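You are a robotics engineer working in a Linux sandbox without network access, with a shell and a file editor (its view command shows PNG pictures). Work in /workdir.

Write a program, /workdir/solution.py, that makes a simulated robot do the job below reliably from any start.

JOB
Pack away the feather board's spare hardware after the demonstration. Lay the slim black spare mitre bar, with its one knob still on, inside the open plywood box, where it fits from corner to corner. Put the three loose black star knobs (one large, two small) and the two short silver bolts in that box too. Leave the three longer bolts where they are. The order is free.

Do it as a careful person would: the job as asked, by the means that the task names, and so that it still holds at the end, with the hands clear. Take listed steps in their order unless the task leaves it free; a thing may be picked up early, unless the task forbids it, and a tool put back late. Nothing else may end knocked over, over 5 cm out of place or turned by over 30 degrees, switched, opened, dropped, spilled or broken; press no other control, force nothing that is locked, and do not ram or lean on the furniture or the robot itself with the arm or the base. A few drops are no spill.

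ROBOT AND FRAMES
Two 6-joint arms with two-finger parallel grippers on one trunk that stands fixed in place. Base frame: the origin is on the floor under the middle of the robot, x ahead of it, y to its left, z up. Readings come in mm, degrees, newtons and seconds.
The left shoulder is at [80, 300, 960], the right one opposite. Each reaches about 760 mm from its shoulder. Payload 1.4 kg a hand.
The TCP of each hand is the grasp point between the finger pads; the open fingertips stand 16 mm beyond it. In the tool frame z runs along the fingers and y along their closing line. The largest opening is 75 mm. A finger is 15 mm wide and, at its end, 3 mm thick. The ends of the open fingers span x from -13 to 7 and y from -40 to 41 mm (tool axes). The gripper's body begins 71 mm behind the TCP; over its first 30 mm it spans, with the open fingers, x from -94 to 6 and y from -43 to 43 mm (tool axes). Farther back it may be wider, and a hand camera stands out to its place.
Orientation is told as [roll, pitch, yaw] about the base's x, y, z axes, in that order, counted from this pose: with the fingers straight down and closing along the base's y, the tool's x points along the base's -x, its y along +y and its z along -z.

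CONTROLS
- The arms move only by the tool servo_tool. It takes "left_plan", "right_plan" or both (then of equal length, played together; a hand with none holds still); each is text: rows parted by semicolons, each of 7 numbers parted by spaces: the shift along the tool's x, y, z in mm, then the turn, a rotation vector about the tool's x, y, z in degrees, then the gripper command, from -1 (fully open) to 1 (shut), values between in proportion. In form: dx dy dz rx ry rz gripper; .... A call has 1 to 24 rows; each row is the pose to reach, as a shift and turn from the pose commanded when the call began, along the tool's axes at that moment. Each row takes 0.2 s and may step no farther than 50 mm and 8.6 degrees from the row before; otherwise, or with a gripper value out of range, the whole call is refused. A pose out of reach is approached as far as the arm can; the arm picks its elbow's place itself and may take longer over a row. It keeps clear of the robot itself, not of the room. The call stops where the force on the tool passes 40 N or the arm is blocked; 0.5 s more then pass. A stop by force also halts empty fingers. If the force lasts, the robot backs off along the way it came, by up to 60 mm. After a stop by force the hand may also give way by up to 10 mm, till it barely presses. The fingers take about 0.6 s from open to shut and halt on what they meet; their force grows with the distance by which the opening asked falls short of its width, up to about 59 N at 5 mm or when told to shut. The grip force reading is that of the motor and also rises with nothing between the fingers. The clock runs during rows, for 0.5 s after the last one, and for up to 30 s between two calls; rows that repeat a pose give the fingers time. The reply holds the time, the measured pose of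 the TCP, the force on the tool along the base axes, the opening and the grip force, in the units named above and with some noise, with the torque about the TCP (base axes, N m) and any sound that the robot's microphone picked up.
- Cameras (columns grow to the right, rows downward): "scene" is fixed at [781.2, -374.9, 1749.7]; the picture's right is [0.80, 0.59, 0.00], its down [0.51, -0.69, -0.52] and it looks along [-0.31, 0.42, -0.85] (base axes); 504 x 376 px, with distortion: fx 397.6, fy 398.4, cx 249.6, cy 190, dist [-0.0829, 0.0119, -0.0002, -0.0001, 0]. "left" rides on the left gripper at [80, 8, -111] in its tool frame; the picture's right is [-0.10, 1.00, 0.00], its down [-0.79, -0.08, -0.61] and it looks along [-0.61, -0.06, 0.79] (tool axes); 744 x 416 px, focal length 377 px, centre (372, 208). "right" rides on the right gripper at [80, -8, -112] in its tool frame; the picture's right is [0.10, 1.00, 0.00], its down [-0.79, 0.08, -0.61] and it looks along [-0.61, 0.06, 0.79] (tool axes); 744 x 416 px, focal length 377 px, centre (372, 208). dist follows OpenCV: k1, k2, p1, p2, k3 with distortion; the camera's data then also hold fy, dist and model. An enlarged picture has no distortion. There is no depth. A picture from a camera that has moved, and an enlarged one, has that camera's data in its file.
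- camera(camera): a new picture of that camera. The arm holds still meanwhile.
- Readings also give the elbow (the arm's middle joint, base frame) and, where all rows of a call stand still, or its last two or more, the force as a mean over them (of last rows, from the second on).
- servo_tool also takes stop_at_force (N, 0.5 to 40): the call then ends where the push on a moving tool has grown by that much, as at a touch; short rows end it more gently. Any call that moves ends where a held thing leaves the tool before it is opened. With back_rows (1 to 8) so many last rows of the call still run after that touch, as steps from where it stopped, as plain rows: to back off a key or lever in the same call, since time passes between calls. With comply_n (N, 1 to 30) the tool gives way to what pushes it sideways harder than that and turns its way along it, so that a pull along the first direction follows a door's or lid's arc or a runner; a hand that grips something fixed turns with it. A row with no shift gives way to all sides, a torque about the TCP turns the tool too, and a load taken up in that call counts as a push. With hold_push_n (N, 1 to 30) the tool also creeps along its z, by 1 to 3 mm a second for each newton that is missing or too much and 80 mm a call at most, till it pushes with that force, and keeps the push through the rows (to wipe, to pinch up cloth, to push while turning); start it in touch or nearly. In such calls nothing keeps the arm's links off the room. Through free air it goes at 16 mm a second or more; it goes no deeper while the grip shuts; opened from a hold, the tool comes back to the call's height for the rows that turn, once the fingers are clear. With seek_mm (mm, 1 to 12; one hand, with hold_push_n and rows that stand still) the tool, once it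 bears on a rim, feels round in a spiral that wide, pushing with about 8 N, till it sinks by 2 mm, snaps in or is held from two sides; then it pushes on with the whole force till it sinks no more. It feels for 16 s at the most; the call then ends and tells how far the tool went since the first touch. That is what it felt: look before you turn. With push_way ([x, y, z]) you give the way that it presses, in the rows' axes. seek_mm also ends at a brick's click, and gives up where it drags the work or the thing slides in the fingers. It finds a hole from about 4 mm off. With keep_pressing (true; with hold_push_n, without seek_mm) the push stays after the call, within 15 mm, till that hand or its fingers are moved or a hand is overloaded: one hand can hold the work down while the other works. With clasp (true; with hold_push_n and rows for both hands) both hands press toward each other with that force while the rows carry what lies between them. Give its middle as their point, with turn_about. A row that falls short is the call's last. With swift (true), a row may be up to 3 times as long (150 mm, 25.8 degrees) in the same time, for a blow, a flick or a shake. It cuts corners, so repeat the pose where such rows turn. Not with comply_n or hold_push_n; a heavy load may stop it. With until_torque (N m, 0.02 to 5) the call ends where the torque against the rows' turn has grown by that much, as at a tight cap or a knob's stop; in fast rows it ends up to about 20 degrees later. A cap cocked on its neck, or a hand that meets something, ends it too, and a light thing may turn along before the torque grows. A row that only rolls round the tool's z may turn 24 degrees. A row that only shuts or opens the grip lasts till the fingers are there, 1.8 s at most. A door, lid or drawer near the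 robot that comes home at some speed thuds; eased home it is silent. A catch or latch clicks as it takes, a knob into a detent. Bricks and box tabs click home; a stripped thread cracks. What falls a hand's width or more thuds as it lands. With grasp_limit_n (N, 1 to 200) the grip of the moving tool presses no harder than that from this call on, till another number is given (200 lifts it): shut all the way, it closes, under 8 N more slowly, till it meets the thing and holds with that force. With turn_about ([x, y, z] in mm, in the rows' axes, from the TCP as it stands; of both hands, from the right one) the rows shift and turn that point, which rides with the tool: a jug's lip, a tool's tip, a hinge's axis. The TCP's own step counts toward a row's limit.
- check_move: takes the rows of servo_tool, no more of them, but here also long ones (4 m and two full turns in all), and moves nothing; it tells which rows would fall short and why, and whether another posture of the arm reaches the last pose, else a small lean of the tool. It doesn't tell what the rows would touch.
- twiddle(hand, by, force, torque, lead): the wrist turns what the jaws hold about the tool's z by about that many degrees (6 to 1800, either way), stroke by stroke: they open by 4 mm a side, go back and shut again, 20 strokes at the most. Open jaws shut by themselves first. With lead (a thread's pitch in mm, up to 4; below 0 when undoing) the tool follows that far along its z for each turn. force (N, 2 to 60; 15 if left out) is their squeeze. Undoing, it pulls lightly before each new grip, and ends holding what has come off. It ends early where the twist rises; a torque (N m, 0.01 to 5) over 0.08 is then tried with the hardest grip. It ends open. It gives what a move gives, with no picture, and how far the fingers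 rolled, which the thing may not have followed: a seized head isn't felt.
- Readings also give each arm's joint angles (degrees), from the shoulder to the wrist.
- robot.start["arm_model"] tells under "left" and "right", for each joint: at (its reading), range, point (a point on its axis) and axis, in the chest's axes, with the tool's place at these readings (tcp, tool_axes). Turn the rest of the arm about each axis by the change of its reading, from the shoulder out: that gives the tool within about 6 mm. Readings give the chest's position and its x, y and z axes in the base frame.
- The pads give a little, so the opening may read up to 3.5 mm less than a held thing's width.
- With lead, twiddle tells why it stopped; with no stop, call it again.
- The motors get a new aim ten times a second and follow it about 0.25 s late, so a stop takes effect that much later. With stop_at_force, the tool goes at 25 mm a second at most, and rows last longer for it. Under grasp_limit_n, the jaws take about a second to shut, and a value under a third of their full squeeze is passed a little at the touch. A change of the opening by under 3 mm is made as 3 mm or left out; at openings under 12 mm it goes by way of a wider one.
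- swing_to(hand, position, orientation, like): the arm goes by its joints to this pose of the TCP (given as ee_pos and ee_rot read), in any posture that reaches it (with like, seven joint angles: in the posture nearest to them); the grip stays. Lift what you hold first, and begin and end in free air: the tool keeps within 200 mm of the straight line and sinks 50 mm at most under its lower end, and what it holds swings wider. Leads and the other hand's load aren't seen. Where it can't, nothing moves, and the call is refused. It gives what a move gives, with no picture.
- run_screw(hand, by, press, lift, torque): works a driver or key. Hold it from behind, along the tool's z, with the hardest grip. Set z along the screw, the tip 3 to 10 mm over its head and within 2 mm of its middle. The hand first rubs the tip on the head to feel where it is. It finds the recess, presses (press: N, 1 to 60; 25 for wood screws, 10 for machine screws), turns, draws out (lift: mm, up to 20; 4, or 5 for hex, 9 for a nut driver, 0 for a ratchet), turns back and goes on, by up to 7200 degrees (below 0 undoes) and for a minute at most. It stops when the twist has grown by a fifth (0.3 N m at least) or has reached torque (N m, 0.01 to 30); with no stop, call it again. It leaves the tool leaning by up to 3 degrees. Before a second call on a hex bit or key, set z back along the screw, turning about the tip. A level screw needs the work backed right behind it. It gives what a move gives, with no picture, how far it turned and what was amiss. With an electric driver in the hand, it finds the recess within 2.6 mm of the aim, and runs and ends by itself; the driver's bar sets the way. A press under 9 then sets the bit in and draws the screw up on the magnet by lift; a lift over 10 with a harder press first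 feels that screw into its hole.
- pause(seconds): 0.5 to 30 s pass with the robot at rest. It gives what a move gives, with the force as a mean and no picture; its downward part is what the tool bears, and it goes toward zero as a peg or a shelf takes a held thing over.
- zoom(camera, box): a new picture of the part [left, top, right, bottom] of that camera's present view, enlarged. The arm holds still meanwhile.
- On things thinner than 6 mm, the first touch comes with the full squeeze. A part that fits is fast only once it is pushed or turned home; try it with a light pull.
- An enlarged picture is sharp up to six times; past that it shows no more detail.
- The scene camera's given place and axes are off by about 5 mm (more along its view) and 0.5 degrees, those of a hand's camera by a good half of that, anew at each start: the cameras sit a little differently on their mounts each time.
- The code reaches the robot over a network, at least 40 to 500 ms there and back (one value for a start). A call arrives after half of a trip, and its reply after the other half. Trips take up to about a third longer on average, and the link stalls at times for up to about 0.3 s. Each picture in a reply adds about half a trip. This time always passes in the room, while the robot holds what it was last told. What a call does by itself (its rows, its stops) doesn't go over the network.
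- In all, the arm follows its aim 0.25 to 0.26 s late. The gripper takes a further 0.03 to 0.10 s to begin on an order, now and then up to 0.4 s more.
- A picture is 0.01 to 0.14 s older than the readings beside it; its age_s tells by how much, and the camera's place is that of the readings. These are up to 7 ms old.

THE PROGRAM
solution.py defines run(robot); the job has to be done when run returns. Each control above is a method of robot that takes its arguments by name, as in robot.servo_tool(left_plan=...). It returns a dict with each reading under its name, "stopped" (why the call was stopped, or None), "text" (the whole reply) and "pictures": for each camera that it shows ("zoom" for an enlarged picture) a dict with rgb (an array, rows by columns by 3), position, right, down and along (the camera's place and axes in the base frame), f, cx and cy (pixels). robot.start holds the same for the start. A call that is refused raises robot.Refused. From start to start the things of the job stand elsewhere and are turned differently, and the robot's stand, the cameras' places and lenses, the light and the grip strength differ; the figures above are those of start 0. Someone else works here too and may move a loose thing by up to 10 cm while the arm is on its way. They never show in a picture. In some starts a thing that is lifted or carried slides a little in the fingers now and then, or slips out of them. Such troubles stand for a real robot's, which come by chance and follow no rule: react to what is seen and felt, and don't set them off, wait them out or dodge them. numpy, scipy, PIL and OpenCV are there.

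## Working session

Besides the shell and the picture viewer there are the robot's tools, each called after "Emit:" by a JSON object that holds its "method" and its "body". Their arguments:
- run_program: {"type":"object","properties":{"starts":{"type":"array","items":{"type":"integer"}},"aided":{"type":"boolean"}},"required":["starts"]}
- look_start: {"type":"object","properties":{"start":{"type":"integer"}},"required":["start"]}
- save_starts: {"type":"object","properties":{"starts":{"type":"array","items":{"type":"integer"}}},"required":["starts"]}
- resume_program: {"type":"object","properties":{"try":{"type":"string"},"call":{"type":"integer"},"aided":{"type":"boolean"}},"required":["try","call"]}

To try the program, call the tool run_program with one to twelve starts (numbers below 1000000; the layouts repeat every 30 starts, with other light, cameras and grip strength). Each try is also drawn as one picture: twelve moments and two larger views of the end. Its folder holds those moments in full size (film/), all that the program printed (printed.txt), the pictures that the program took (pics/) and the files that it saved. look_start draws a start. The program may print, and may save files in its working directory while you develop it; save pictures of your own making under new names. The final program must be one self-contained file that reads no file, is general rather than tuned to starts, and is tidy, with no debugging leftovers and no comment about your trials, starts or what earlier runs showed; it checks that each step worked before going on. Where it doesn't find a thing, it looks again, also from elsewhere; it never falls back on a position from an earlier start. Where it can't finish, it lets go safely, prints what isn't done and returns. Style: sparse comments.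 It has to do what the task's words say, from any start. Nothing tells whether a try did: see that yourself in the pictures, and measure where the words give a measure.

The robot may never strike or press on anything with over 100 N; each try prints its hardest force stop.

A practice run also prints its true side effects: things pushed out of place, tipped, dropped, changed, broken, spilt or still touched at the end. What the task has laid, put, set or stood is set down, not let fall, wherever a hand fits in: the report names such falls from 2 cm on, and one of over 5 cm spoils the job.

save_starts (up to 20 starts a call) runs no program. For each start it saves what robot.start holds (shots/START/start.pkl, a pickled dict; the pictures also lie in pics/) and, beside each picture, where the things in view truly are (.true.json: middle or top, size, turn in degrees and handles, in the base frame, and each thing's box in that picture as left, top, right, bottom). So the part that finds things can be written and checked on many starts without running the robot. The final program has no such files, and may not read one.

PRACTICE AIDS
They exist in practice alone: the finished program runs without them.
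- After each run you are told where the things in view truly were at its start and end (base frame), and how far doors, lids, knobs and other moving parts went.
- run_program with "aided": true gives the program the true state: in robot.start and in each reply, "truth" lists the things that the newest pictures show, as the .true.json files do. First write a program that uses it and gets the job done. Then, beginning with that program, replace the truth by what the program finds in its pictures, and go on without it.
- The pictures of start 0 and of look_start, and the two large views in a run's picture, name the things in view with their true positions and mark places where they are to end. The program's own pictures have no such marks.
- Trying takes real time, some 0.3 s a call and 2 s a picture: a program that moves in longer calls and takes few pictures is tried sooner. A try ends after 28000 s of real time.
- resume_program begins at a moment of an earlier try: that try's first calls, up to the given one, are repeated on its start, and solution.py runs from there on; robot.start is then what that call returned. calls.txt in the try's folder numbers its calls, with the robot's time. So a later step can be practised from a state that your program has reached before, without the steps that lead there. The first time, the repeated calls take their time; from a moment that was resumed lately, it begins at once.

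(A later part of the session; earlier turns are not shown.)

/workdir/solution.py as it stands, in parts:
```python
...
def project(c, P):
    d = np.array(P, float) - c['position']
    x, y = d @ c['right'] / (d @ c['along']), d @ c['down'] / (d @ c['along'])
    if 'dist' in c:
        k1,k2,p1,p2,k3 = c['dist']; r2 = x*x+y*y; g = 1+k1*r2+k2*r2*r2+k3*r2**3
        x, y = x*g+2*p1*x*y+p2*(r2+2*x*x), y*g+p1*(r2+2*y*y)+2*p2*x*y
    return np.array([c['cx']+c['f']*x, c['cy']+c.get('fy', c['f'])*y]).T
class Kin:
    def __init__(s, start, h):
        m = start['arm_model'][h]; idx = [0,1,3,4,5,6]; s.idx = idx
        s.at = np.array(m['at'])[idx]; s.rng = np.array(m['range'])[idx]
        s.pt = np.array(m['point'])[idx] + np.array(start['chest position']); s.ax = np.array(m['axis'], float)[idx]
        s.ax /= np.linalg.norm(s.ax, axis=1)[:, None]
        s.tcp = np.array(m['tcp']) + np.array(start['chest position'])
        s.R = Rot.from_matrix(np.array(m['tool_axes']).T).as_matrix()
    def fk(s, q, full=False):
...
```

```bash
cd /workdir
mkdir -p src; cat > src/a_geometry.py <<'E'
"""Pack the spare mitre bar, three star knobs and two short bolts into the plywood box.

Lengths are in mm, angles in degrees, poses are 4x4 matrices in the base frame.
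"""
import itertools

import cv2
import numpy as np
from scipy.ndimage import map_coordinates
from scipy.optimize import least_squares
from scipy.spatial.transform import Rotation

TABLE_Z, PANEL_Z, FLOOR_Z, RIM_Z = 870.0, 890.0, 875.0, 933.0
PANEL_HALF = (203.0, 123.0)
BOX_OUTER, BOX_INNER = (105.0, 87.5), (97.0, 80.0)


# ---------------------------------------------------------------- geometry

def frame(position=(0, 0, 0), rotation=None):
    position = np.asarray(position, float)
    rotation = np.eye(3) if rotation is None else rotation
    pose = np.zeros(np.broadcast_shapes(position.shape[:-1], rotation.shape[:-2]) + (4, 4))
    pose[..., :3, :3], pose[..., :3, 3], pose[..., 3, 3] = rotation, position, 1
    return pose


def turn(axes, *angles):
    angles = np.stack(np.broadcast_arrays(*angles), -1)
    return Rotation.from_euler(axes, angles, degrees=True).as_matrix()


def flat(x, y, z, yaw):
    return frame(np.stack(np.broadcast_arrays(x, y, z), -1), turn('z', yaw))


def carry(pose, points):
    return points @ np.swapaxes(pose[..., :3, :3], -1, -2) + pose[..., None, :3, 3]


def inverse(pose):
    return np.linalg.inv(pose)


def shifted(pose, by):
    pose = pose.copy()
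    pose[..., :3, 3] += by
    return pose


def nudged(pose, step, pivot):
    """The pose after a shift step[:3] and a turn step[3:] about the pivot."""
    spin = Rotation.from_rotvec(step[..., 3:], degrees=True).as_matrix()
    return frame(pivot + step[..., :3] - spin @ pivot, spin) @ pose


def difference(a, b):
    spin = Rotation.from_matrix(a[..., :3, :3] @ np.swapaxes(b[..., :3, :3], -1, -2))
    return np.concatenate([a[..., :3, 3] - b[..., :3, 3], spin.as_rotvec(degrees=True)], -1)


def yaw_of(pose):
    return np.degrees(np.arctan2(pose[..., 1, 0], pose[..., 0, 0]))


def tilt_of(pose):
    return np.degrees(np.arccos(np.clip(pose[..., 2, 2], -1, 1)))


def levelled(pose, z):
    return flat(pose[0, 3], pose[1, 3], z, yaw_of(pose))


def apart(a, b):
    return np.hypot(*(a[:2, 3] - b[:2, 3]))


def wrap(angle, period):
    return (angle + period / 2) % period - period / 2


def unit(v):
    return v / np.maximum(np.linalg.norm(v, axis=-1, keepdims=True), 1e-9)


def grid(*axes):
    return [a.ravel().astype(float) for a in np.meshgrid(*axes, indexing='ij')]


def rectangle(x0, x1, y0, y1, step=None):
    """Counter-clockwise outline, with a point about every step."""
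    corners = np.array([[x0, y0], [x1, y0], [x1, y1], [x0, y1]], float)
    if step is None:
        return corners
    return np.vstack([np.linspace(a, b, int(np.ceil(np.linalg.norm(b - a) / step)), endpoint=False)
                      for a, b in zip(corners, np.roll(corners, -1, 0))])


def centred(half, step=None):
    return rectangle(-half[0], half[0], -half[1], half[1], step)


def circle(radius, x=0.0, y=0.0, count=16):
    angle = np.linspace(0, 2 * np.pi, count, endpoint=False)
    return np.c_[x + radius * np.cos(angle), y + radius * np.sin(angle)]


def at_height(outline, z):
    return np.c_[outline, np.full(len(outline), z)]


def prism(outline, *heights):
    return np.vstack([at_height(outline, z) for z in heights])


# ---------------------------------------------------------------- the hand's shape

FINGER_Z = (-62, -52, -42, -22, -2, 16)
FINGER_FRONT = (-94, -92, -62, -40, -22, -6)
FINGER_THICK = (28, 28, 25, 17, 9, 3.5)
FINGERS_DOWN = np.diag([-1.0, 1.0, -1.0])


def attitude(heading, lean, sway=0.0, roll=0.0):
    """Fingers leaning toward the heading, swayed to its left, rolled about themselves."""
    return turn('ZYX', heading, -np.asarray(lean), sway) @ FINGERS_DOWN @ turn('z', roll)


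def finger_slice(z, opening, side, step=None):
    front, thick = np.interp(z, FINGER_Z, FINGER_FRONT), np.interp(z, FINGER_Z, FINGER_THICK)
    return at_height(rectangle(front, 6, opening / 2, opening / 2 + thick, step) * [1, side], z)


def hand_blocks(opening):
    """Convex parts of the gripper in the tool frame."""
    parts = [np.vstack([finger_slice(a, opening, side), finger_slice(b, opening, side)])
             for side in (1, -1) for a, b in zip(FINGER_Z, FINGER_Z[1:])]
    half = max(46, opening / 2 + 28)
    return parts + [prism(rectangle(-94, 8, -half, half), -60, -86)]


# ---------------------------------------------------------------- kinematics

class Chain:
    def __init__(self, model, chest):
        self.joints = [i for i, axis in enumerate(model['axis']) if any(axis)]
        self.rest = np.array(model['at'], float)[self.joints]
        self.limits = np.array(model['range'], float)[self.joints]
        self.points = np.array(model['point'], float)[self.joints] + chest
        self.axes = unit(np.array(model['axis'], float)[self.joints])
        self.tool = frame(np.add(model['tcp'], chest),
                          Rotation.from_matrix(np.array(model['tool_axes']).T).as_matrix())

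    def links(self, q):
        """Each link's displacement from the rest posture, for postures q (n by 6)."""
        out, pose = [], np.eye(4)
        for axis, point, angle in zip(self.axes, self.points, np.radians(q - self.rest).T):
            spin = Rotation.from_rotvec(angle[:, None] * axis).as_matrix()
            pose = pose @ frame(point - spin @ point, spin)
            out.append(pose)
        return np.stack(out, 1)

    def pose(self, q):
        return (self.links(np.atleast_2d(q))[:, -1] @ self.tool).reshape(np.shape(q)[:-1] + (4, 4))

    def solve(self, goals, seed, rounds=14):
        q = np.array(np.broadcast_to(seed, (len(goals), 6)))
        weight = np.array([1, 1, 1, 2.5, 2.5, 2.5])
        for _ in range(rounds):
            links = self.links(q)
            pose = links[:, -1] @ self.tool
            error = difference(goals, pose) * weight
            axes = np.einsum('njab,jb->nja', links[..., :3, :3], self.axes)
            pivots = np.einsum('njab,jb->nja', links[..., :3, :3], self.points) + links[..., :3, 3]
            levers = np.radians(np.cross(axes, pose[:, None, :3, 3] - pivots))
            slope = np.concatenate([levers, axes], -1) * weight
            step = np.linalg.solve(slope @ np.swapaxes(slope, 1, 2) + 0.01 * np.eye(6),
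                                   slope @ error[..., None])[..., 0]
            q += step * np.minimum(1, 25 / (np.abs(step).max(1, keepdims=True) + 1e-9))
        return q, np.linalg.norm(error, axis=1) < 0.5


E
cat > src/b_view.py <<'E'
# ---------------------------------------------------------------- pictures

def camera_pose(picture):
    axes = np.array([picture['right'], picture['down'], picture['along']], float).T
    return frame(picture['position'], Rotation.from_matrix(axes).as_matrix())


class View:
    """A picture with its camera; `free` marks the pixels that show the room."""

    def __init__(self, picture, pose=None):
        self.rgb = np.ascontiguousarray(picture['rgb'])
        self.pose = camera_pose(picture) if pose is None else pose
        self.focal = np.array([picture['f'], picture.get('fy', picture['f'])])
        self.centre = np.array([picture['cx'], picture['cy']])
        self.lens = picture.get('dist')
        self.size = np.array(self.rgb.shape[1::-1])
        self.free = np.ones(self.rgb.shape[:2], np.uint8)

    def project(self, points):
        local = (points - self.pose[:3, 3]) @ self.pose[:3, :3]
        xy = np.clip(local[..., :2] / np.maximum(local[..., 2:], 5), -20, 20)
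        if self.lens is not None:
            r2 = np.minimum((xy ** 2).sum(-1, keepdims=True), 1.5)
            xy = xy * (1 + r2 * (self.lens[0] + r2 * (self.lens[1] + r2 * self.lens[4])))
        return xy * self.focal + self.centre - 0.5

    def lookup(self, image, pixels, outside=0):
        column, row = np.moveaxis(np.rint(pixels).astype(int), -1, 0)
        inside = (column >= 0) & (row >= 0) & (column < self.size[0]) & (row < self.size[1])
        return np.where(inside, image[row * inside, column * inside], outside)

    def sees(self, points):
        return self.lookup(self.free, self.project(points)) > 0

    def grain(self, point):
        """Size of a pixel at the point."""
        return np.linalg.norm(point - self.pose[:3, 3]) / self.focal[0]

    def shadow(self, blocks, margin=0):
        """Mask of the pixels covered by convex blocks."""
        mask = np.zeros_like(self.free)
        for block in blocks:
            if ((block - self.pose[:3, 3]) @ self.pose[:3, 2]).max() > 5:
                hull = cv2.convexHull(np.rint(self.project(block)).astype(np.int32))
                cv2.fillConvexPoly(mask, hull, 1)
        return cv2.dilate(mask, np.ones((2 * margin + 1,) * 2, np.uint8))

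    def smooth(self, sigma):
        return cv2.GaussianBlur(self.rgb.astype(np.float32), (0, 0), sigma)


class Plan:
    """The top view of a level plane, put together from views; later ones lie on top."""

    def __init__(self, views, z, area, step, hidden=()):
        self.z, self.step, self.origin = z, step, np.array([area[0], area[2]], float)
        x, y = np.meshgrid(np.arange(area[0], area[1], step), np.arange(area[2], area[3], step))
        points = np.stack([x, y, np.full_like(x, z)], -1)
        self.rgb = np.zeros(x.shape + (3,), np.float32)
        self.free = np.zeros(x.shape, bool)
        for view in views:
            pixels = view.project(points).astype(np.float32)
            blur = 0.4 * step / view.grain(points[len(x) // 2, x.shape[1] // 2])
            part = cv2.remap(view.smooth(max(blur, 0.3)), pixels, None, cv2.INTER_LINEAR,
                             borderMode=cv2.BORDER_REPLICATE)
            use = view.lookup(view.free & ~view.shadow(hidden), pixels) > 0
            self.rgb[use | ~self.free] = part[use | ~self.free]
            self.free |= use

    def blurred(self, image, sigma):
        return cv2.GaussianBlur(image, (0, 0), sigma / self.step)

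    def stencil(self, outlines, yaw, reach, thickness=None):
        """Averaging kernel of outlines turned by yaw, filled or drawn as lines."""
        half = int(np.ceil(reach / self.step))
        kernel = np.zeros((2 * half + 1,) * 2, np.uint8)
        shapes = [np.rint((o @ turn('z', yaw)[:2, :2].T / self.step + half) * 16).astype(np.int32)
                  for o in outlines]
        if thickness is None:
            cv2.fillPoly(kernel, shapes, 255, cv2.LINE_AA, 4)
        else:
            cv2.polylines(kernel, shapes, True, 255, thickness, cv2.LINE_AA, 4)
        return kernel.astype(np.float32) / kernel.sum()

    def mean(self, image, outlines, yaw=0.0):
        reach = max(np.linalg.norm(o, axis=1).max() for o in outlines) + self.step
        return cv2.filter2D(image, -1, self.stencil(outlines, yaw, reach), borderType=cv2.BORDER_CONSTANT)

    def peaks(self, scores, yaws, spacing, least, count=8):
        """The best places as (score, pose), from one score map for each yaw."""
        scores = np.array(scores)
        best, found = scores.max(0), []
        rows, columns = np.indices(best.shape)
        while len(found) < count and best.max() > least:
            row, column = np.unravel_index(best.argmax(), best.shape)
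            x, y = self.origin + self.step * np.array([column, row])
            found.append((float(best[row, column]), flat(x, y, self.z, yaws[scores[:, row, column].argmax()])))
            best[np.hypot(rows - row, columns - column) * self.step < spacing] = -np.inf
        return found


def warmth(rgb):
    return (rgb[..., 0] - rgb[..., 2]) / (rgb[..., 0] + 25)


def lightness(rgb):
    return np.log(rgb.mean(-1) + 12)


def find_edges(view, image, points, along, bright, reach):
    """Search across model edges for the step up toward their bright side."""
    pixels = view.project(points)
    normal = unit((view.project(points + along) - pixels)[:, ::-1] * [1, -1])
    normal *= np.sign(((view.project(points + bright) - pixels) * normal).sum(1))[:, None]
    offsets = np.arange(-reach - 1, reach + 1.01, 0.25)
    line = pixels[:, None] + offsets[:, None] * normal[:, None]
    profile = map_coordinates(image, [line[..., 1], line[..., 0]], order=1, mode='nearest')
    step = profile[:, 8:] - profile[:, :-8]
    offsets = offsets[4:-4]
    best = (step * np.exp(-0.5 * (offsets / reach) ** 2)).argmax(1)
    seen = view.lookup(view.free, line).all(1)
    sharp = step[np.arange(len(best)), best] > 10
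    return pixels + offsets[best, None] * normal, normal, seen, seen & sharp


def fit_edges(sights, pose, spread, pivot, reaches):
    """Fit a pose to edges. Each sight is (view, image, edges), where edges(pose) gives
    points, directions and bright sides in the thing's frame.

    Returns the pose, the share of visible edge points that agree, and their number.
    """
    step = np.zeros(6)
    for reach in reaches:
        now, matches, visible = nudged(pose, step, pivot), [], 0
        for view, image, edges in sights:
            points, along, bright = edges(now)
            found, normal, seen, good = find_edges(view, image, carry(now, points), along @ now[:3, :3].T,
                                                   bright @ now[:3, :3].T, reach)
            matches.append((view, points[good], found[good], normal[good]))
            visible += seen.sum()

        def misfit(step):
            moved = nudged(pose, step, pivot)
            return np.concatenate([((view.project(carry(moved, points)) - found) * normal).sum(1)
                                   for view, points, found, normal in matches])

        def cost(step):
            error = misfit(step) / max(0.7, reach / 5)
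            return np.r_[np.sign(error) * np.sqrt(np.log1p(error ** 2)), 1.5 * step / spread]

        step = least_squares(cost, step, x_scale=spread, max_nfev=15).x
    agree = int((np.abs(misfit(step)) < 1.3).sum())
    return nudged(pose, step, pivot), agree / max(visible, 1), agree


# ---------------------------------------------------------------- finding the box

def sides(half, count):
    """Points on a rectangle's sides, with the sides' directions and outward normals."""
    t = np.linspace(-0.94, 0.94, count)[:, None]
    points, along, outward = [], [], []
    for x, y in ((1, 0), (0, 1), (-1, 0), (0, -1)):
        points.append((np.array([x, y]) + t * [-y, x]) * half)
        along.append(np.tile([-y, x, 0.0], (count, 1)))
        outward.append(np.tile([x, y, 0.0], (count, 1)))
    return at_height(np.vstack(points), 0.0), np.vstack(along), np.vstack(outward)


def rim_edges(_pose):
    inner, outer = sides(BOX_INNER, 36), sides(BOX_OUTER, 36)
    return (np.vstack([inner[0], outer[0]]), np.vstack([inner[1], outer[1]]), np.vstack([inner[2], -outer[2]]))


def rim_sight(view):
    return view, view.smooth(0.7)[..., 1:].mean(-1), rim_edges


def search_box(views, area):
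    """Likely poses of the rim: a pale ring with plywood inside."""
    plan = Plan(views, RIM_Z, area, 2.0)
    blue = np.log(plan.rgb[..., 2] + 12)
    ridge = np.minimum(cv2.morphologyEx(blue, cv2.MORPH_TOPHAT, np.ones((9, 9), np.uint8)), 0.5) * plan.free
    wood = np.clip(warmth(plan.rgb), 0, 0.35) * plan.free
    yaws = np.arange(0, 180, 2.0)
    scores = [plan.mean(ridge, [centred(BOX_OUTER), centred(BOX_INNER)], yaw)
              + plan.mean(wood, [centred(np.subtract(BOX_INNER, 5))], yaw) for yaw in yaws]
    return [pose for _, pose in plan.peaks(scores, yaws, 40, 0.3, 2)]


def align_box(view, box, spread, pivot):
    """Coarse fit of the rim in a view whose camera pose is uncertain."""
    rgb = view.smooth(0.8)
    width = int(np.clip(20 / view.grain(box[:3, 3]), 9, 45))
    ridge = cv2.morphologyEx(np.log(rgb[..., 2] + 12), cv2.MORPH_TOPHAT, np.ones((width, width), np.uint8))
    by_wood = cv2.dilate(cv2.erode((warmth(rgb) > 0.3).astype(np.uint8), np.ones((3, 3), np.uint8)),
                         np.ones((width, width), np.uint8))
    pale = (ridge > 0.3) & (by_wood > 0) & (rgb[..., 0] > 120) & (rgb[..., 0] >= rgb[..., 2])
    distance = cv2.distanceTransform((~pale).astype(np.uint8), cv2.DIST_L2, 3)
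    points = sides(np.add(BOX_INNER, BOX_OUTER) / 2, 14)[0]
    random = np.random.default_rng(0)
    steps = np.zeros((1, 6))
    for scale, cap in ((1, 40), (0.4, 25), (0.2, 14), (0.1, 8), (0.05, 5), (0.025, 4)):
        steps = steps[np.arange(6000) % len(steps)] + scale * spread * random.normal(size=(6000, 6))
        pixels = view.project(carry(nudged(box, steps, pivot), points))
        miss = np.where(view.lookup(view.free, pixels) > 0, np.minimum(view.lookup(distance, pixels) / cap, 1), 0.55)
        steps = steps[np.argsort(miss.mean(1) + 0.004 * ((steps / spread) ** 2).sum(1))[:60]]
    return nudged(box, steps[0], pivot)


E
cat > build.py <<'E'
import glob, sys
src = ''.join(open(f).read() for f in sorted(glob.glob('/workdir/src/*.py')))
open('/workdir/tmp/lib.py', 'w').write(src)
if len(sys.argv) > 1:
    extra = ''.join(open(f'/workdir/dev/{n}.py').read() for n in sys.argv[1:] if n != 'final')
    open('/workdir/solution.py', 'w').write(src + extra)
E
mkdir -p dev; python3 build.py
cat > tmp/data.py <<'E'
import sys, pickle, json, glob; sys.path.insert(0,'/workdir/tmp')
from lib import *
from PIL import Image
np.set_printoptions(suppress=True, linewidth=200, precision=1)
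def things(T, name): return [t for t in T if t['name'] == name and 'centre' in t]
def load(run):
    L = pickle.load(open(f'/workdir/runs/{run}/log.pkl','rb')); T = {}
    for t, r in L:
        for x in r.get('truth') or []:
            if 'centre' in x: T.setdefault((x['name'], round(x['centre'][0]/8), round(x['centre'][1]/8)), x)
    return L, list(T.values())
def read_pose(r, h): return frame(r[h+'_ee_pos'], turn('xyz', *r[h+'_ee_rot']) @ FINGERS_DOWN)
def true_box(T):
    b = things(T,'plywood box')[0]; return flat(b['centre'][0], b['centre'][1], RIM_Z, b['yaw'])
def save(ims, cols, name='a', width=None):
    h = max(i.shape[0] for i in ims); w = max(i.shape[1] for i in ims)
    ims = [np.pad(np.clip(i,0,255).astype(np.uint8), ((0,h-i.shape[0]),(0,w-i.shape[1]),(0,0))) for i in ims]
    while len(ims) % cols: ims.append(ims[0]*0)
    im = np.vstack([np.hstack(ims[k:k+cols]) for k in range(0,len(ims),cols)])
    if width: im = cv2.resize(im, (width, im.shape[0]*width//im.shape[1]), interpolation=cv2.INTER_AREA)
    Image.fromarray(im).save(f'/workdir/tmp/{name}.png')
E
cat > tmp/t_box.py <<'E'
from data import *
import time
print('scene')
for i in range(40):
    s = pickle.load(open(f'shots/{i}/start.pkl','rb')); T = json.load(open(f'shots/{i}/pics/000_scene.true.json'))['things']
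    v = View(s['pictures']['scene']); t0=time.time()
    c = search_box([v], (280, 850, -400, 350))
    out=[]
    for p in c:
        p, share, n = fit_edges([rim_sight(v)], p, np.array([20,20,4,.4,.4,10]), p[:3,3], (4,3,2))
        d = difference(p, true_box(T)); out.append(f"{d[:3]} {wrap(yaw_of(p)-yaw_of(true_box(T)),180):.1f} {share:.2f} {n}")
    print(i, ' | '.join(out), '%.1fs'%(time.time()-t0))
E
python3 tmp/t_box.py
```

```text
sceneTraceback (most recent call last):
  File "/workdir/tmp/t_box.py", line 7, in <module>
    c = search_box([v], (280, 850, -400, 350))
  File "/workdir/tmp/lib.py", line 368, in search_box
    scores = [plan.mean(ridge, [centred(BOX_OUTER), centred(BOX_INNER)], yaw)
              ~~~~~~~~~^^^^^^^^^^^^^^^^^^^^^^^^^^^^^^^^^^^^^^^^^^^^^^^^^^^^^^
  File "/workdir/tmp/lib.py", line 270, in mean
    return cv2.filter2D(image, -1, self.stencil(outlines, yaw, reach), borderType=cv2.BORDER_CONSTANT)
                                   ~~~~~~~~~~~~^^^^^^^^^^^^^^^^^^^^^^
  File "/workdir/tmp/lib.py", line 263, in stencil
    cv2.fillPoly(kernel, shapes, 255, cv2.LINE_AA, 4)
    ~~~~~~~~~~~~^^^^^^^^^^^^^^^^^^^^^^^^^^^^^^^^^^^^^
cv2.error: OpenCV(4.12.0) /io/opencv/modules/imgproc/src/drawing.cpp:2426: error: (-215:Assertion failed) p.checkVector(2, CV_32S) > 0 in function 'fillPoly'
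```

```bash
cd /workdir; ls; cat build.py; wc -l src/*; cat src/a_geometry.py
```

```text
build.py
dev
pics
runs
shots
solution.py
src
start0
tmp
import glob, sys
src = ''.join(open(f).read() for f in sorted(glob.glob('/workdir/src/*.py')))
open('/workdir/tmp/lib.py', 'w').write(src)
if len(sys.argv) > 1:
    extra = ''.join(open(f'/workdir/dev/{n}.py').read() for n in sys.argv[1:] if n != 'final')
    open('/workdir/solution.py', 'w').write(src + extra)
  182 src/a_geometry.py
  210 src/b_view.py
  392 total
"""Pack the spare mitre bar, three star knobs and two short bolts into the plywood box.

Lengths are in mm, angles in degrees, poses are 4x4 matrices in the base frame.
"""
import itertools

import cv2
import numpy as np
from scipy.ndimage import map_coordinates
from scipy.optimize import least_squares
from scipy.spatial.transform import Rotation

TABLE_Z, PANEL_Z, FLOOR_Z, RIM_Z = 870.0, 890.0, 875.0, 933.0
PANEL_HALF = (203.0, 123.0)
BOX_OUTER, BOX_INNER = (105.0, 87.5), (97.0, 80.0)


# ---------------------------------------------------------------- geometry

def frame(position=(0, 0, 0), rotation=None):
    position = np.asarray(position, float)
    rotation = np.eye(3) if rotation is None else rotation
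    pose = np.zeros(np.broadcast_shapes(position.shape[:-1], rotation.shape[:-2]) + (4, 4))
    pose[..., :3, :3], pose[..., :3, 3], pose[..., 3, 3] = rotation, position, 1
    return pose


def turn(axes, *angles):
    angles = np.stack(np.broadcast_arrays(*angles), -1)
    return Rotation.from_euler(axes, angles, degrees=True).as_matrix()


def flat(x, y, z, yaw):
    return frame(np.stack(np.broadcast_arrays(x, y, z), -1), turn('z', yaw))


def carry(pose, points):
    return points @ np.swapaxes(pose[..., :3, :3], -1, -2) + pose[..., None, :3, 3]


def inverse(pose):
    return np.linalg.inv(pose)


def shifted(pose, by):
    pose = pose.copy()
    pose[..., :3, 3] += by
    return pose


def nudged(pose, step, pivot):
    """The pose after a shift step[:3] and a turn step[3:] about the pivot."""
    spin = Rotation.from_rotvec(step[..., 3:], degrees=True).as_matrix()
    return frame(pivot + step[..., :3] - spin @ pivot, spin) @ pose


def difference(a, b):
    spin = Rotation.from_matrix(a[..., :3, :3] @ np.swapaxes(b[..., :3, :3], -1, -2))
    return np.concatenate([a[..., :3, 3] - b[..., :3, 3], spin.as_rotvec(degrees=True)], -1)


def yaw_of(pose):
    return np.degrees(np.arctan2(pose[..., 1, 0], pose[..., 0, 0]))


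def tilt_of(pose):
    return np.degrees(np.arccos(np.clip(pose[..., 2, 2], -1, 1)))


def levelled(pose, z):
    return flat(pose[0, 3], pose[1, 3], z, yaw_of(pose))


def apart(a, b):
    return np.hypot(*(a[:2, 3] - b[:2, 3]))


def wrap(angle, period):
    return (angle + period / 2) % period - period / 2


def unit(v):
    return v / np.maximum(np.linalg.norm(v, axis=-1, keepdims=True), 1e-9)


def grid(*axes):
    return [a.ravel().astype(float) for a in np.meshgrid(*axes, indexing='ij')]


def rectangle(x0, x1, y0, y1, step=None):
    """Counter-clockwise outline, with a point about every step."""
    corners = np.array([[x0, y0], [x1, y0], [x1, y1], [x0, y1]], float)
    if step is None:
        return corners
    return np.vstack([np.linspace(a, b, int(np.ceil(np.linalg.norm(b - a) / step)), endpoint=False)
                      for a, b in zip(corners, np.roll(corners, -1, 0))])


def centred(half, step=None):
    return rectangle(-half[0], half[0], -half[1], half[1], step)


def circle(radius, x=0.0, y=0.0, count=16):
    angle = np.linspace(0, 2 * np.pi, count, endpoint=False)
    return np.c_[x + radius * np.cos(angle), y + radius * np.sin(angle)]


def at_height(outline, z):
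    return np.c_[outline, np.full(len(outline), z)]


def prism(outline, *heights):
    return np.vstack([at_height(outline, z) for z in heights])


# ---------------------------------------------------------------- the hand's shape

FINGER_Z = (-62, -52, -42, -22, -2, 16)
FINGER_FRONT = (-94, -92, -62, -40, -22, -6)
FINGER_THICK = (28, 28, 25, 17, 9, 3.5)
FINGERS_DOWN = np.diag([-1.0, 1.0, -1.0])


def attitude(heading, lean, sway=0.0, roll=0.0):
    """Fingers leaning toward the heading, swayed to its left, rolled about themselves."""
    return turn('ZYX', heading, -np.asarray(lean), sway) @ FINGERS_DOWN @ turn('z', roll)


def finger_slice(z, opening, side, step=None):
    front, thick = np.interp(z, FINGER_Z, FINGER_FRONT), np.interp(z, FINGER_Z, FINGER_THICK)
    return at_height(rectangle(front, 6, opening / 2, opening / 2 + thick, step) * [1, side], z)


def hand_blocks(opening):
    """Convex parts of the gripper in the tool frame."""
    parts = [np.vstack([finger_slice(a, opening, side), finger_slice(b, opening, side)])
             for side in (1, -1) for a, b in zip(FINGER_Z, FINGER_Z[1:])]
    half = max(46, opening / 2 + 28)
    return parts + [prism(rectangle(-94, 8, -half, half), -60, -86)]


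# ---------------------------------------------------------------- kinematics

class Chain:
    def __init__(self, model, chest):
        self.joints = [i for i, axis in enumerate(model['axis']) if any(axis)]
        self.rest = np.array(model['at'], float)[self.joints]
        self.limits = np.array(model['range'], float)[self.joints]
        self.points = np.array(model['point'], float)[self.joints] + chest
        self.axes = unit(np.array(model['axis'], float)[self.joints])
        self.tool = frame(np.add(model['tcp'], chest),
                          Rotation.from_matrix(np.array(model['tool_axes']).T).as_matrix())

    def links(self, q):
        """Each link's displacement from the rest posture, for postures q (n by 6)."""
        out, pose = [], np.eye(4)
        for axis, point, angle in zip(self.axes, self.points, np.radians(q - self.rest).T):
            spin = Rotation.from_rotvec(angle[:, None] * axis).as_matrix()
            pose = pose @ frame(point - spin @ point, spin)
            out.append(pose)
        return np.stack(out, 1)

    def pose(self, q):
        return (self.links(np.atleast_2d(q))[:, -1] @ self.tool).reshape(np.shape(q)[:-1] + (4, 4))

    def solve(self, goals, seed, rounds=14):
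        q = np.array(np.broadcast_to(seed, (len(goals), 6)))
        weight = np.array([1, 1, 1, 2.5, 2.5, 2.5])
        for _ in range(rounds):
            links = self.links(q)
            pose = links[:, -1] @ self.tool
            error = difference(goals, pose) * weight
            axes = np.einsum('njab,jb->nja', links[..., :3, :3], self.axes)
            pivots = np.einsum('njab,jb->nja', links[..., :3, :3], self.points) + links[..., :3, 3]
            levers = np.radians(np.cross(axes, pose[:, None, :3, 3] - pivots))
            slope = np.concatenate([levers, axes], -1) * weight
            step = np.linalg.solve(slope @ np.swapaxes(slope, 1, 2) + 0.01 * np.eye(6),
                                   slope @ error[..., None])[..., 0]
            q += step * np.minimum(1, 25 / (np.abs(step).max(1, keepdims=True) + 1e-9))
        return q, np.linalg.norm(error, axis=1) < 0.5
```

```bash
cd /workdir; cat src/b_view.py; cat tmp/data.py; cat tmp/t_box.py
```

```text
# ---------------------------------------------------------------- pictures

def camera_pose(picture):
    axes = np.array([picture['right'], picture['down'], picture['along']], float).T
    return frame(picture['position'], Rotation.from_matrix(axes).as_matrix())


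class View:
    """A picture with its camera; `free` marks the pixels that show the room."""

    def __init__(self, picture, pose=None):
        self.rgb = np.ascontiguousarray(picture['rgb'])
        self.pose = camera_pose(picture) if pose is None else pose
        self.focal = np.array([picture['f'], picture.get('fy', picture['f'])])
        self.centre = np.array([picture['cx'], picture['cy']])
        self.lens = picture.get('dist')
        self.size = np.array(self.rgb.shape[1::-1])
        self.free = np.ones(self.rgb.shape[:2], np.uint8)

    def project(self, points):
        local = (points - self.pose[:3, 3]) @ self.pose[:3, :3]
        xy = np.clip(local[..., :2] / np.maximum(local[..., 2:], 5), -20, 20)
        if self.lens is not None:
            r2 = np.minimum((xy ** 2).sum(-1, keepdims=True), 1.5)
            xy = xy * (1 + r2 * (self.lens[0] + r2 * (self.lens[1] + r2 * self.lens[4])))
        return xy * self.focal + self.centre - 0.5

    def lookup(self, image, pixels, outside=0):
        column, row = np.moveaxis(np.rint(pixels).astype(int), -1, 0)
        inside = (column >= 0) & (row >= 0) & (column < self.size[0]) & (row < self.size[1])
        return np.where(inside, image[row * inside, column * inside], outside)

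    def sees(self, points):
        return self.lookup(self.free, self.project(points)) > 0

    def grain(self, point):
        """Size of a pixel at the point."""
        return np.linalg.norm(point - self.pose[:3, 3]) / self.focal[0]

    def shadow(self, blocks, margin=0):
        """Mask of the pixels covered by convex blocks."""
        mask = np.zeros_like(self.free)
        for block in blocks:
            if ((block - self.pose[:3, 3]) @ self.pose[:3, 2]).max() > 5:
                hull = cv2.convexHull(np.rint(self.project(block)).astype(np.int32))
                cv2.fillConvexPoly(mask, hull, 1)
        return cv2.dilate(mask, np.ones((2 * margin + 1,) * 2, np.uint8))

    def smooth(self, sigma):
        return cv2.GaussianBlur(self.rgb.astype(np.float32), (0, 0), sigma)


class Plan:
    """The top view of a level plane, put together from views; later ones lie on top."""

    def __init__(self, views, z, area, step, hidden=()):
        self.z, self.step, self.origin = z, step, np.array([area[0], area[2]], float)
        x, y = np.meshgrid(np.arange(area[0], area[1], step), np.arange(area[2], area[3], step))
        points = np.stack([x, y, np.full_like(x, z)], -1)
        self.rgb = np.zeros(x.shape + (3,), np.float32)
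        self.free = np.zeros(x.shape, bool)
        for view in views:
            pixels = view.project(points).astype(np.float32)
            blur = 0.4 * step / view.grain(points[len(x) // 2, x.shape[1] // 2])
            part = cv2.remap(view.smooth(max(blur, 0.3)), pixels, None, cv2.INTER_LINEAR,
                             borderMode=cv2.BORDER_REPLICATE)
            use = view.lookup(view.free & ~view.shadow(hidden), pixels) > 0
            self.rgb[use | ~self.free] = part[use | ~self.free]
            self.free |= use

    def blurred(self, image, sigma):
        return cv2.GaussianBlur(image, (0, 0), sigma / self.step)

    def stencil(self, outlines, yaw, reach, thickness=None):
        """Averaging kernel of outlines turned by yaw, filled or drawn as lines."""
        half = int(np.ceil(reach / self.step))
        kernel = np.zeros((2 * half + 1,) * 2, np.uint8)
        shapes = [np.rint((o @ turn('z', yaw)[:2, :2].T / self.step + half) * 16).astype(np.int32)
                  for o in outlines]
        if thickness is None:
            cv2.fillPoly(kernel, shapes, 255, cv2.LINE_AA, 4)
        else:
            cv2.polylines(kernel, shapes, True, 255, thickness, cv2.LINE_AA, 4)
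        return kernel.astype(np.float32) / kernel.sum()

    def mean(self, image, outlines, yaw=0.0):
        reach = max(np.linalg.norm(o, axis=1).max() for o in outlines) + self.step
        return cv2.filter2D(image, -1, self.stencil(outlines, yaw, reach), borderType=cv2.BORDER_CONSTANT)

    def peaks(self, scores, yaws, spacing, least, count=8):
        """The best places as (score, pose), from one score map for each yaw."""
        scores = np.array(scores)
        best, found = scores.max(0), []
        rows, columns = np.indices(best.shape)
        while len(found) < count and best.max() > least:
            row, column = np.unravel_index(best.argmax(), best.shape)
            x, y = self.origin + self.step * np.array([column, row])
            found.append((float(best[row, column]), flat(x, y, self.z, yaws[scores[:, row, column].argmax()])))
            best[np.hypot(rows - row, columns - column) * self.step < spacing] = -np.inf
        return found


def warmth(rgb):
    return (rgb[..., 0] - rgb[..., 2]) / (rgb[..., 0] + 25)


def lightness(rgb):
    return np.log(rgb.mean(-1) + 12)


def find_edges(view, image, points, along, bright, reach):
    """Search across model edges for the step up toward their bright side."""
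    pixels = view.project(points)
    normal = unit((view.project(points + along) - pixels)[:, ::-1] * [1, -1])
    normal *= np.sign(((view.project(points + bright) - pixels) * normal).sum(1))[:, None]
    offsets = np.arange(-reach - 1, reach + 1.01, 0.25)
    line = pixels[:, None] + offsets[:, None] * normal[:, None]
    profile = map_coordinates(image, [line[..., 1], line[..., 0]], order=1, mode='nearest')
    step = profile[:, 8:] - profile[:, :-8]
    offsets = offsets[4:-4]
    best = (step * np.exp(-0.5 * (offsets / reach) ** 2)).argmax(1)
    seen = view.lookup(view.free, line).all(1)
    sharp = step[np.arange(len(best)), best] > 10
    return pixels + offsets[best, None] * normal, normal, seen, seen & sharp


def fit_edges(sights, pose, spread, pivot, reaches):
    """Fit a pose to edges. Each sight is (view, image, edges), where edges(pose) gives
    points, directions and bright sides in the thing's frame.

    Returns the pose, the share of visible edge points that agree, and their number.
    """
    step = np.zeros(6)
    for reach in reaches:
        now, matches, visible = nudged(pose, step, pivot), [], 0
        for view, image, edges in sights:
            points, along, bright = edges(now)
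            found, normal, seen, good = find_edges(view, image, carry(now, points), along @ now[:3, :3].T,
                                                   bright @ now[:3, :3].T, reach)
            matches.append((view, points[good], found[good], normal[good]))
            visible += seen.sum()

        def misfit(step):
            moved = nudged(pose, step, pivot)
            return np.concatenate([((view.project(carry(moved, points)) - found) * normal).sum(1)
                                   for view, points, found, normal in matches])

        def cost(step):
            error = misfit(step) / max(0.7, reach / 5)
            return np.r_[np.sign(error) * np.sqrt(np.log1p(error ** 2)), 1.5 * step / spread]

        step = least_squares(cost, step, x_scale=spread, max_nfev=15).x
    agree = int((np.abs(misfit(step)) < 1.3).sum())
    return nudged(pose, step, pivot), agree / max(visible, 1), agree


# ---------------------------------------------------------------- finding the box

def sides(half, count):
    """Points on a rectangle's sides, with the sides' directions and outward normals."""
    t = np.linspace(-0.94, 0.94, count)[:, None]
    points, along, outward = [], [], []
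    for x, y in ((1, 0), (0, 1), (-1, 0), (0, -1)):
        points.append((np.array([x, y]) + t * [-y, x]) * half)
        along.append(np.tile([-y, x, 0.0], (count, 1)))
        outward.append(np.tile([x, y, 0.0], (count, 1)))
    return at_height(np.vstack(points), 0.0), np.vstack(along), np.vstack(outward)


def rim_edges(_pose):
    inner, outer = sides(BOX_INNER, 36), sides(BOX_OUTER, 36)
    return (np.vstack([inner[0], outer[0]]), np.vstack([inner[1], outer[1]]), np.vstack([inner[2], -outer[2]]))


def rim_sight(view):
    return view, view.smooth(0.7)[..., 1:].mean(-1), rim_edges


def search_box(views, area):
    """Likely poses of the rim: a pale ring with plywood inside."""
    plan = Plan(views, RIM_Z, area, 2.0)
    blue = np.log(plan.rgb[..., 2] + 12)
    ridge = np.minimum(cv2.morphologyEx(blue, cv2.MORPH_TOPHAT, np.ones((9, 9), np.uint8)), 0.5) * plan.free
    wood = np.clip(warmth(plan.rgb), 0, 0.35) * plan.free
    yaws = np.arange(0, 180, 2.0)
    scores = [plan.mean(ridge, [centred(BOX_OUTER), centred(BOX_INNER)], yaw)
              + plan.mean(wood, [centred(np.subtract(BOX_INNER, 5))], yaw) for yaw in yaws]
    return [pose for _, pose in plan.peaks(scores, yaws, 40, 0.3, 2)]


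def align_box(view, box, spread, pivot):
    """Coarse fit of the rim in a view whose camera pose is uncertain."""
    rgb = view.smooth(0.8)
    width = int(np.clip(20 / view.grain(box[:3, 3]), 9, 45))
    ridge = cv2.morphologyEx(np.log(rgb[..., 2] + 12), cv2.MORPH_TOPHAT, np.ones((width, width), np.uint8))
    by_wood = cv2.dilate(cv2.erode((warmth(rgb) > 0.3).astype(np.uint8), np.ones((3, 3), np.uint8)),
                         np.ones((width, width), np.uint8))
    pale = (ridge > 0.3) & (by_wood > 0) & (rgb[..., 0] > 120) & (rgb[..., 0] >= rgb[..., 2])
    distance = cv2.distanceTransform((~pale).astype(np.uint8), cv2.DIST_L2, 3)
    points = sides(np.add(BOX_INNER, BOX_OUTER) / 2, 14)[0]
    random = np.random.default_rng(0)
    steps = np.zeros((1, 6))
    for scale, cap in ((1, 40), (0.4, 25), (0.2, 14), (0.1, 8), (0.05, 5), (0.025, 4)):
        steps = steps[np.arange(6000) % len(steps)] + scale * spread * random.normal(size=(6000, 6))
        pixels = view.project(carry(nudged(box, steps, pivot), points))
        miss = np.where(view.lookup(view.free, pixels) > 0, np.minimum(view.lookup(distance, pixels) / cap, 1), 0.55)
        steps = steps[np.argsort(miss.mean(1) + 0.004 * ((steps / spread) ** 2).sum(1))[:60]]
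    return nudged(box, steps[0], pivot)


import sys, pickle, json, glob; sys.path.insert(0,'/workdir/tmp')
from lib import *
from PIL import Image
np.set_printoptions(suppress=True, linewidth=200, precision=1)
def things(T, name): return [t for t in T if t['name'] == name and 'centre' in t]
def load(run):
    L = pickle.load(open(f'/workdir/runs/{run}/log.pkl','rb')); T = {}
    for t, r in L:
        for x in r.get('truth') or []:
            if 'centre' in x: T.setdefault((x['name'], round(x['centre'][0]/8), round(x['centre'][1]/8)), x)
    return L, list(T.values())
def read_pose(r, h): return frame(r[h+'_ee_pos'], turn('xyz', *r[h+'_ee_rot']) @ FINGERS_DOWN)
def true_box(T):
    b = things(T,'plywood box')[0]; return flat(b['centre'][0], b['centre'][1], RIM_Z, b['yaw'])
def save(ims, cols, name='a', width=None):
    h = max(i.shape[0] for i in ims); w = max(i.shape[1] for i in ims)
    ims = [np.pad(np.clip(i,0,255).astype(np.uint8), ((0,h-i.shape[0]),(0,w-i.shape[1]),(0,0))) for i in ims]
    while len(ims) % cols: ims.append(ims[0]*0)
    im = np.vstack([np.hstack(ims[k:k+cols]) for k in range(0,len(ims),cols)])
    if width: im = cv2.resize(im, (width, im.shape[0]*width//im.shape[1]), interpolation=cv2.INTER_AREA)
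    Image.fromarray(im).save(f'/workdir/tmp/{name}.png')
from data import *
import time
print('scene')
for i in range(40):
    s = pickle.load(open(f'shots/{i}/start.pkl','rb')); T = json.load(open(f'shots/{i}/pics/000_scene.true.json'))['things']
    v = View(s['pictures']['scene']); t0=time.time()
    c = search_box([v], (280, 850, -400, 350))
    out=[]
    for p in c:
        p, share, n = fit_edges([rim_sight(v)], p, np.array([20,20,4,.4,.4,10]), p[:3,3], (4,3,2))
        d = difference(p, true_box(T)); out.append(f"{d[:3]} {wrap(yaw_of(p)-yaw_of(true_box(T)),180):.1f} {share:.2f} {n}")
    print(i, ' | '.join(out), '%.1fs'%(time.time()-t0))
```

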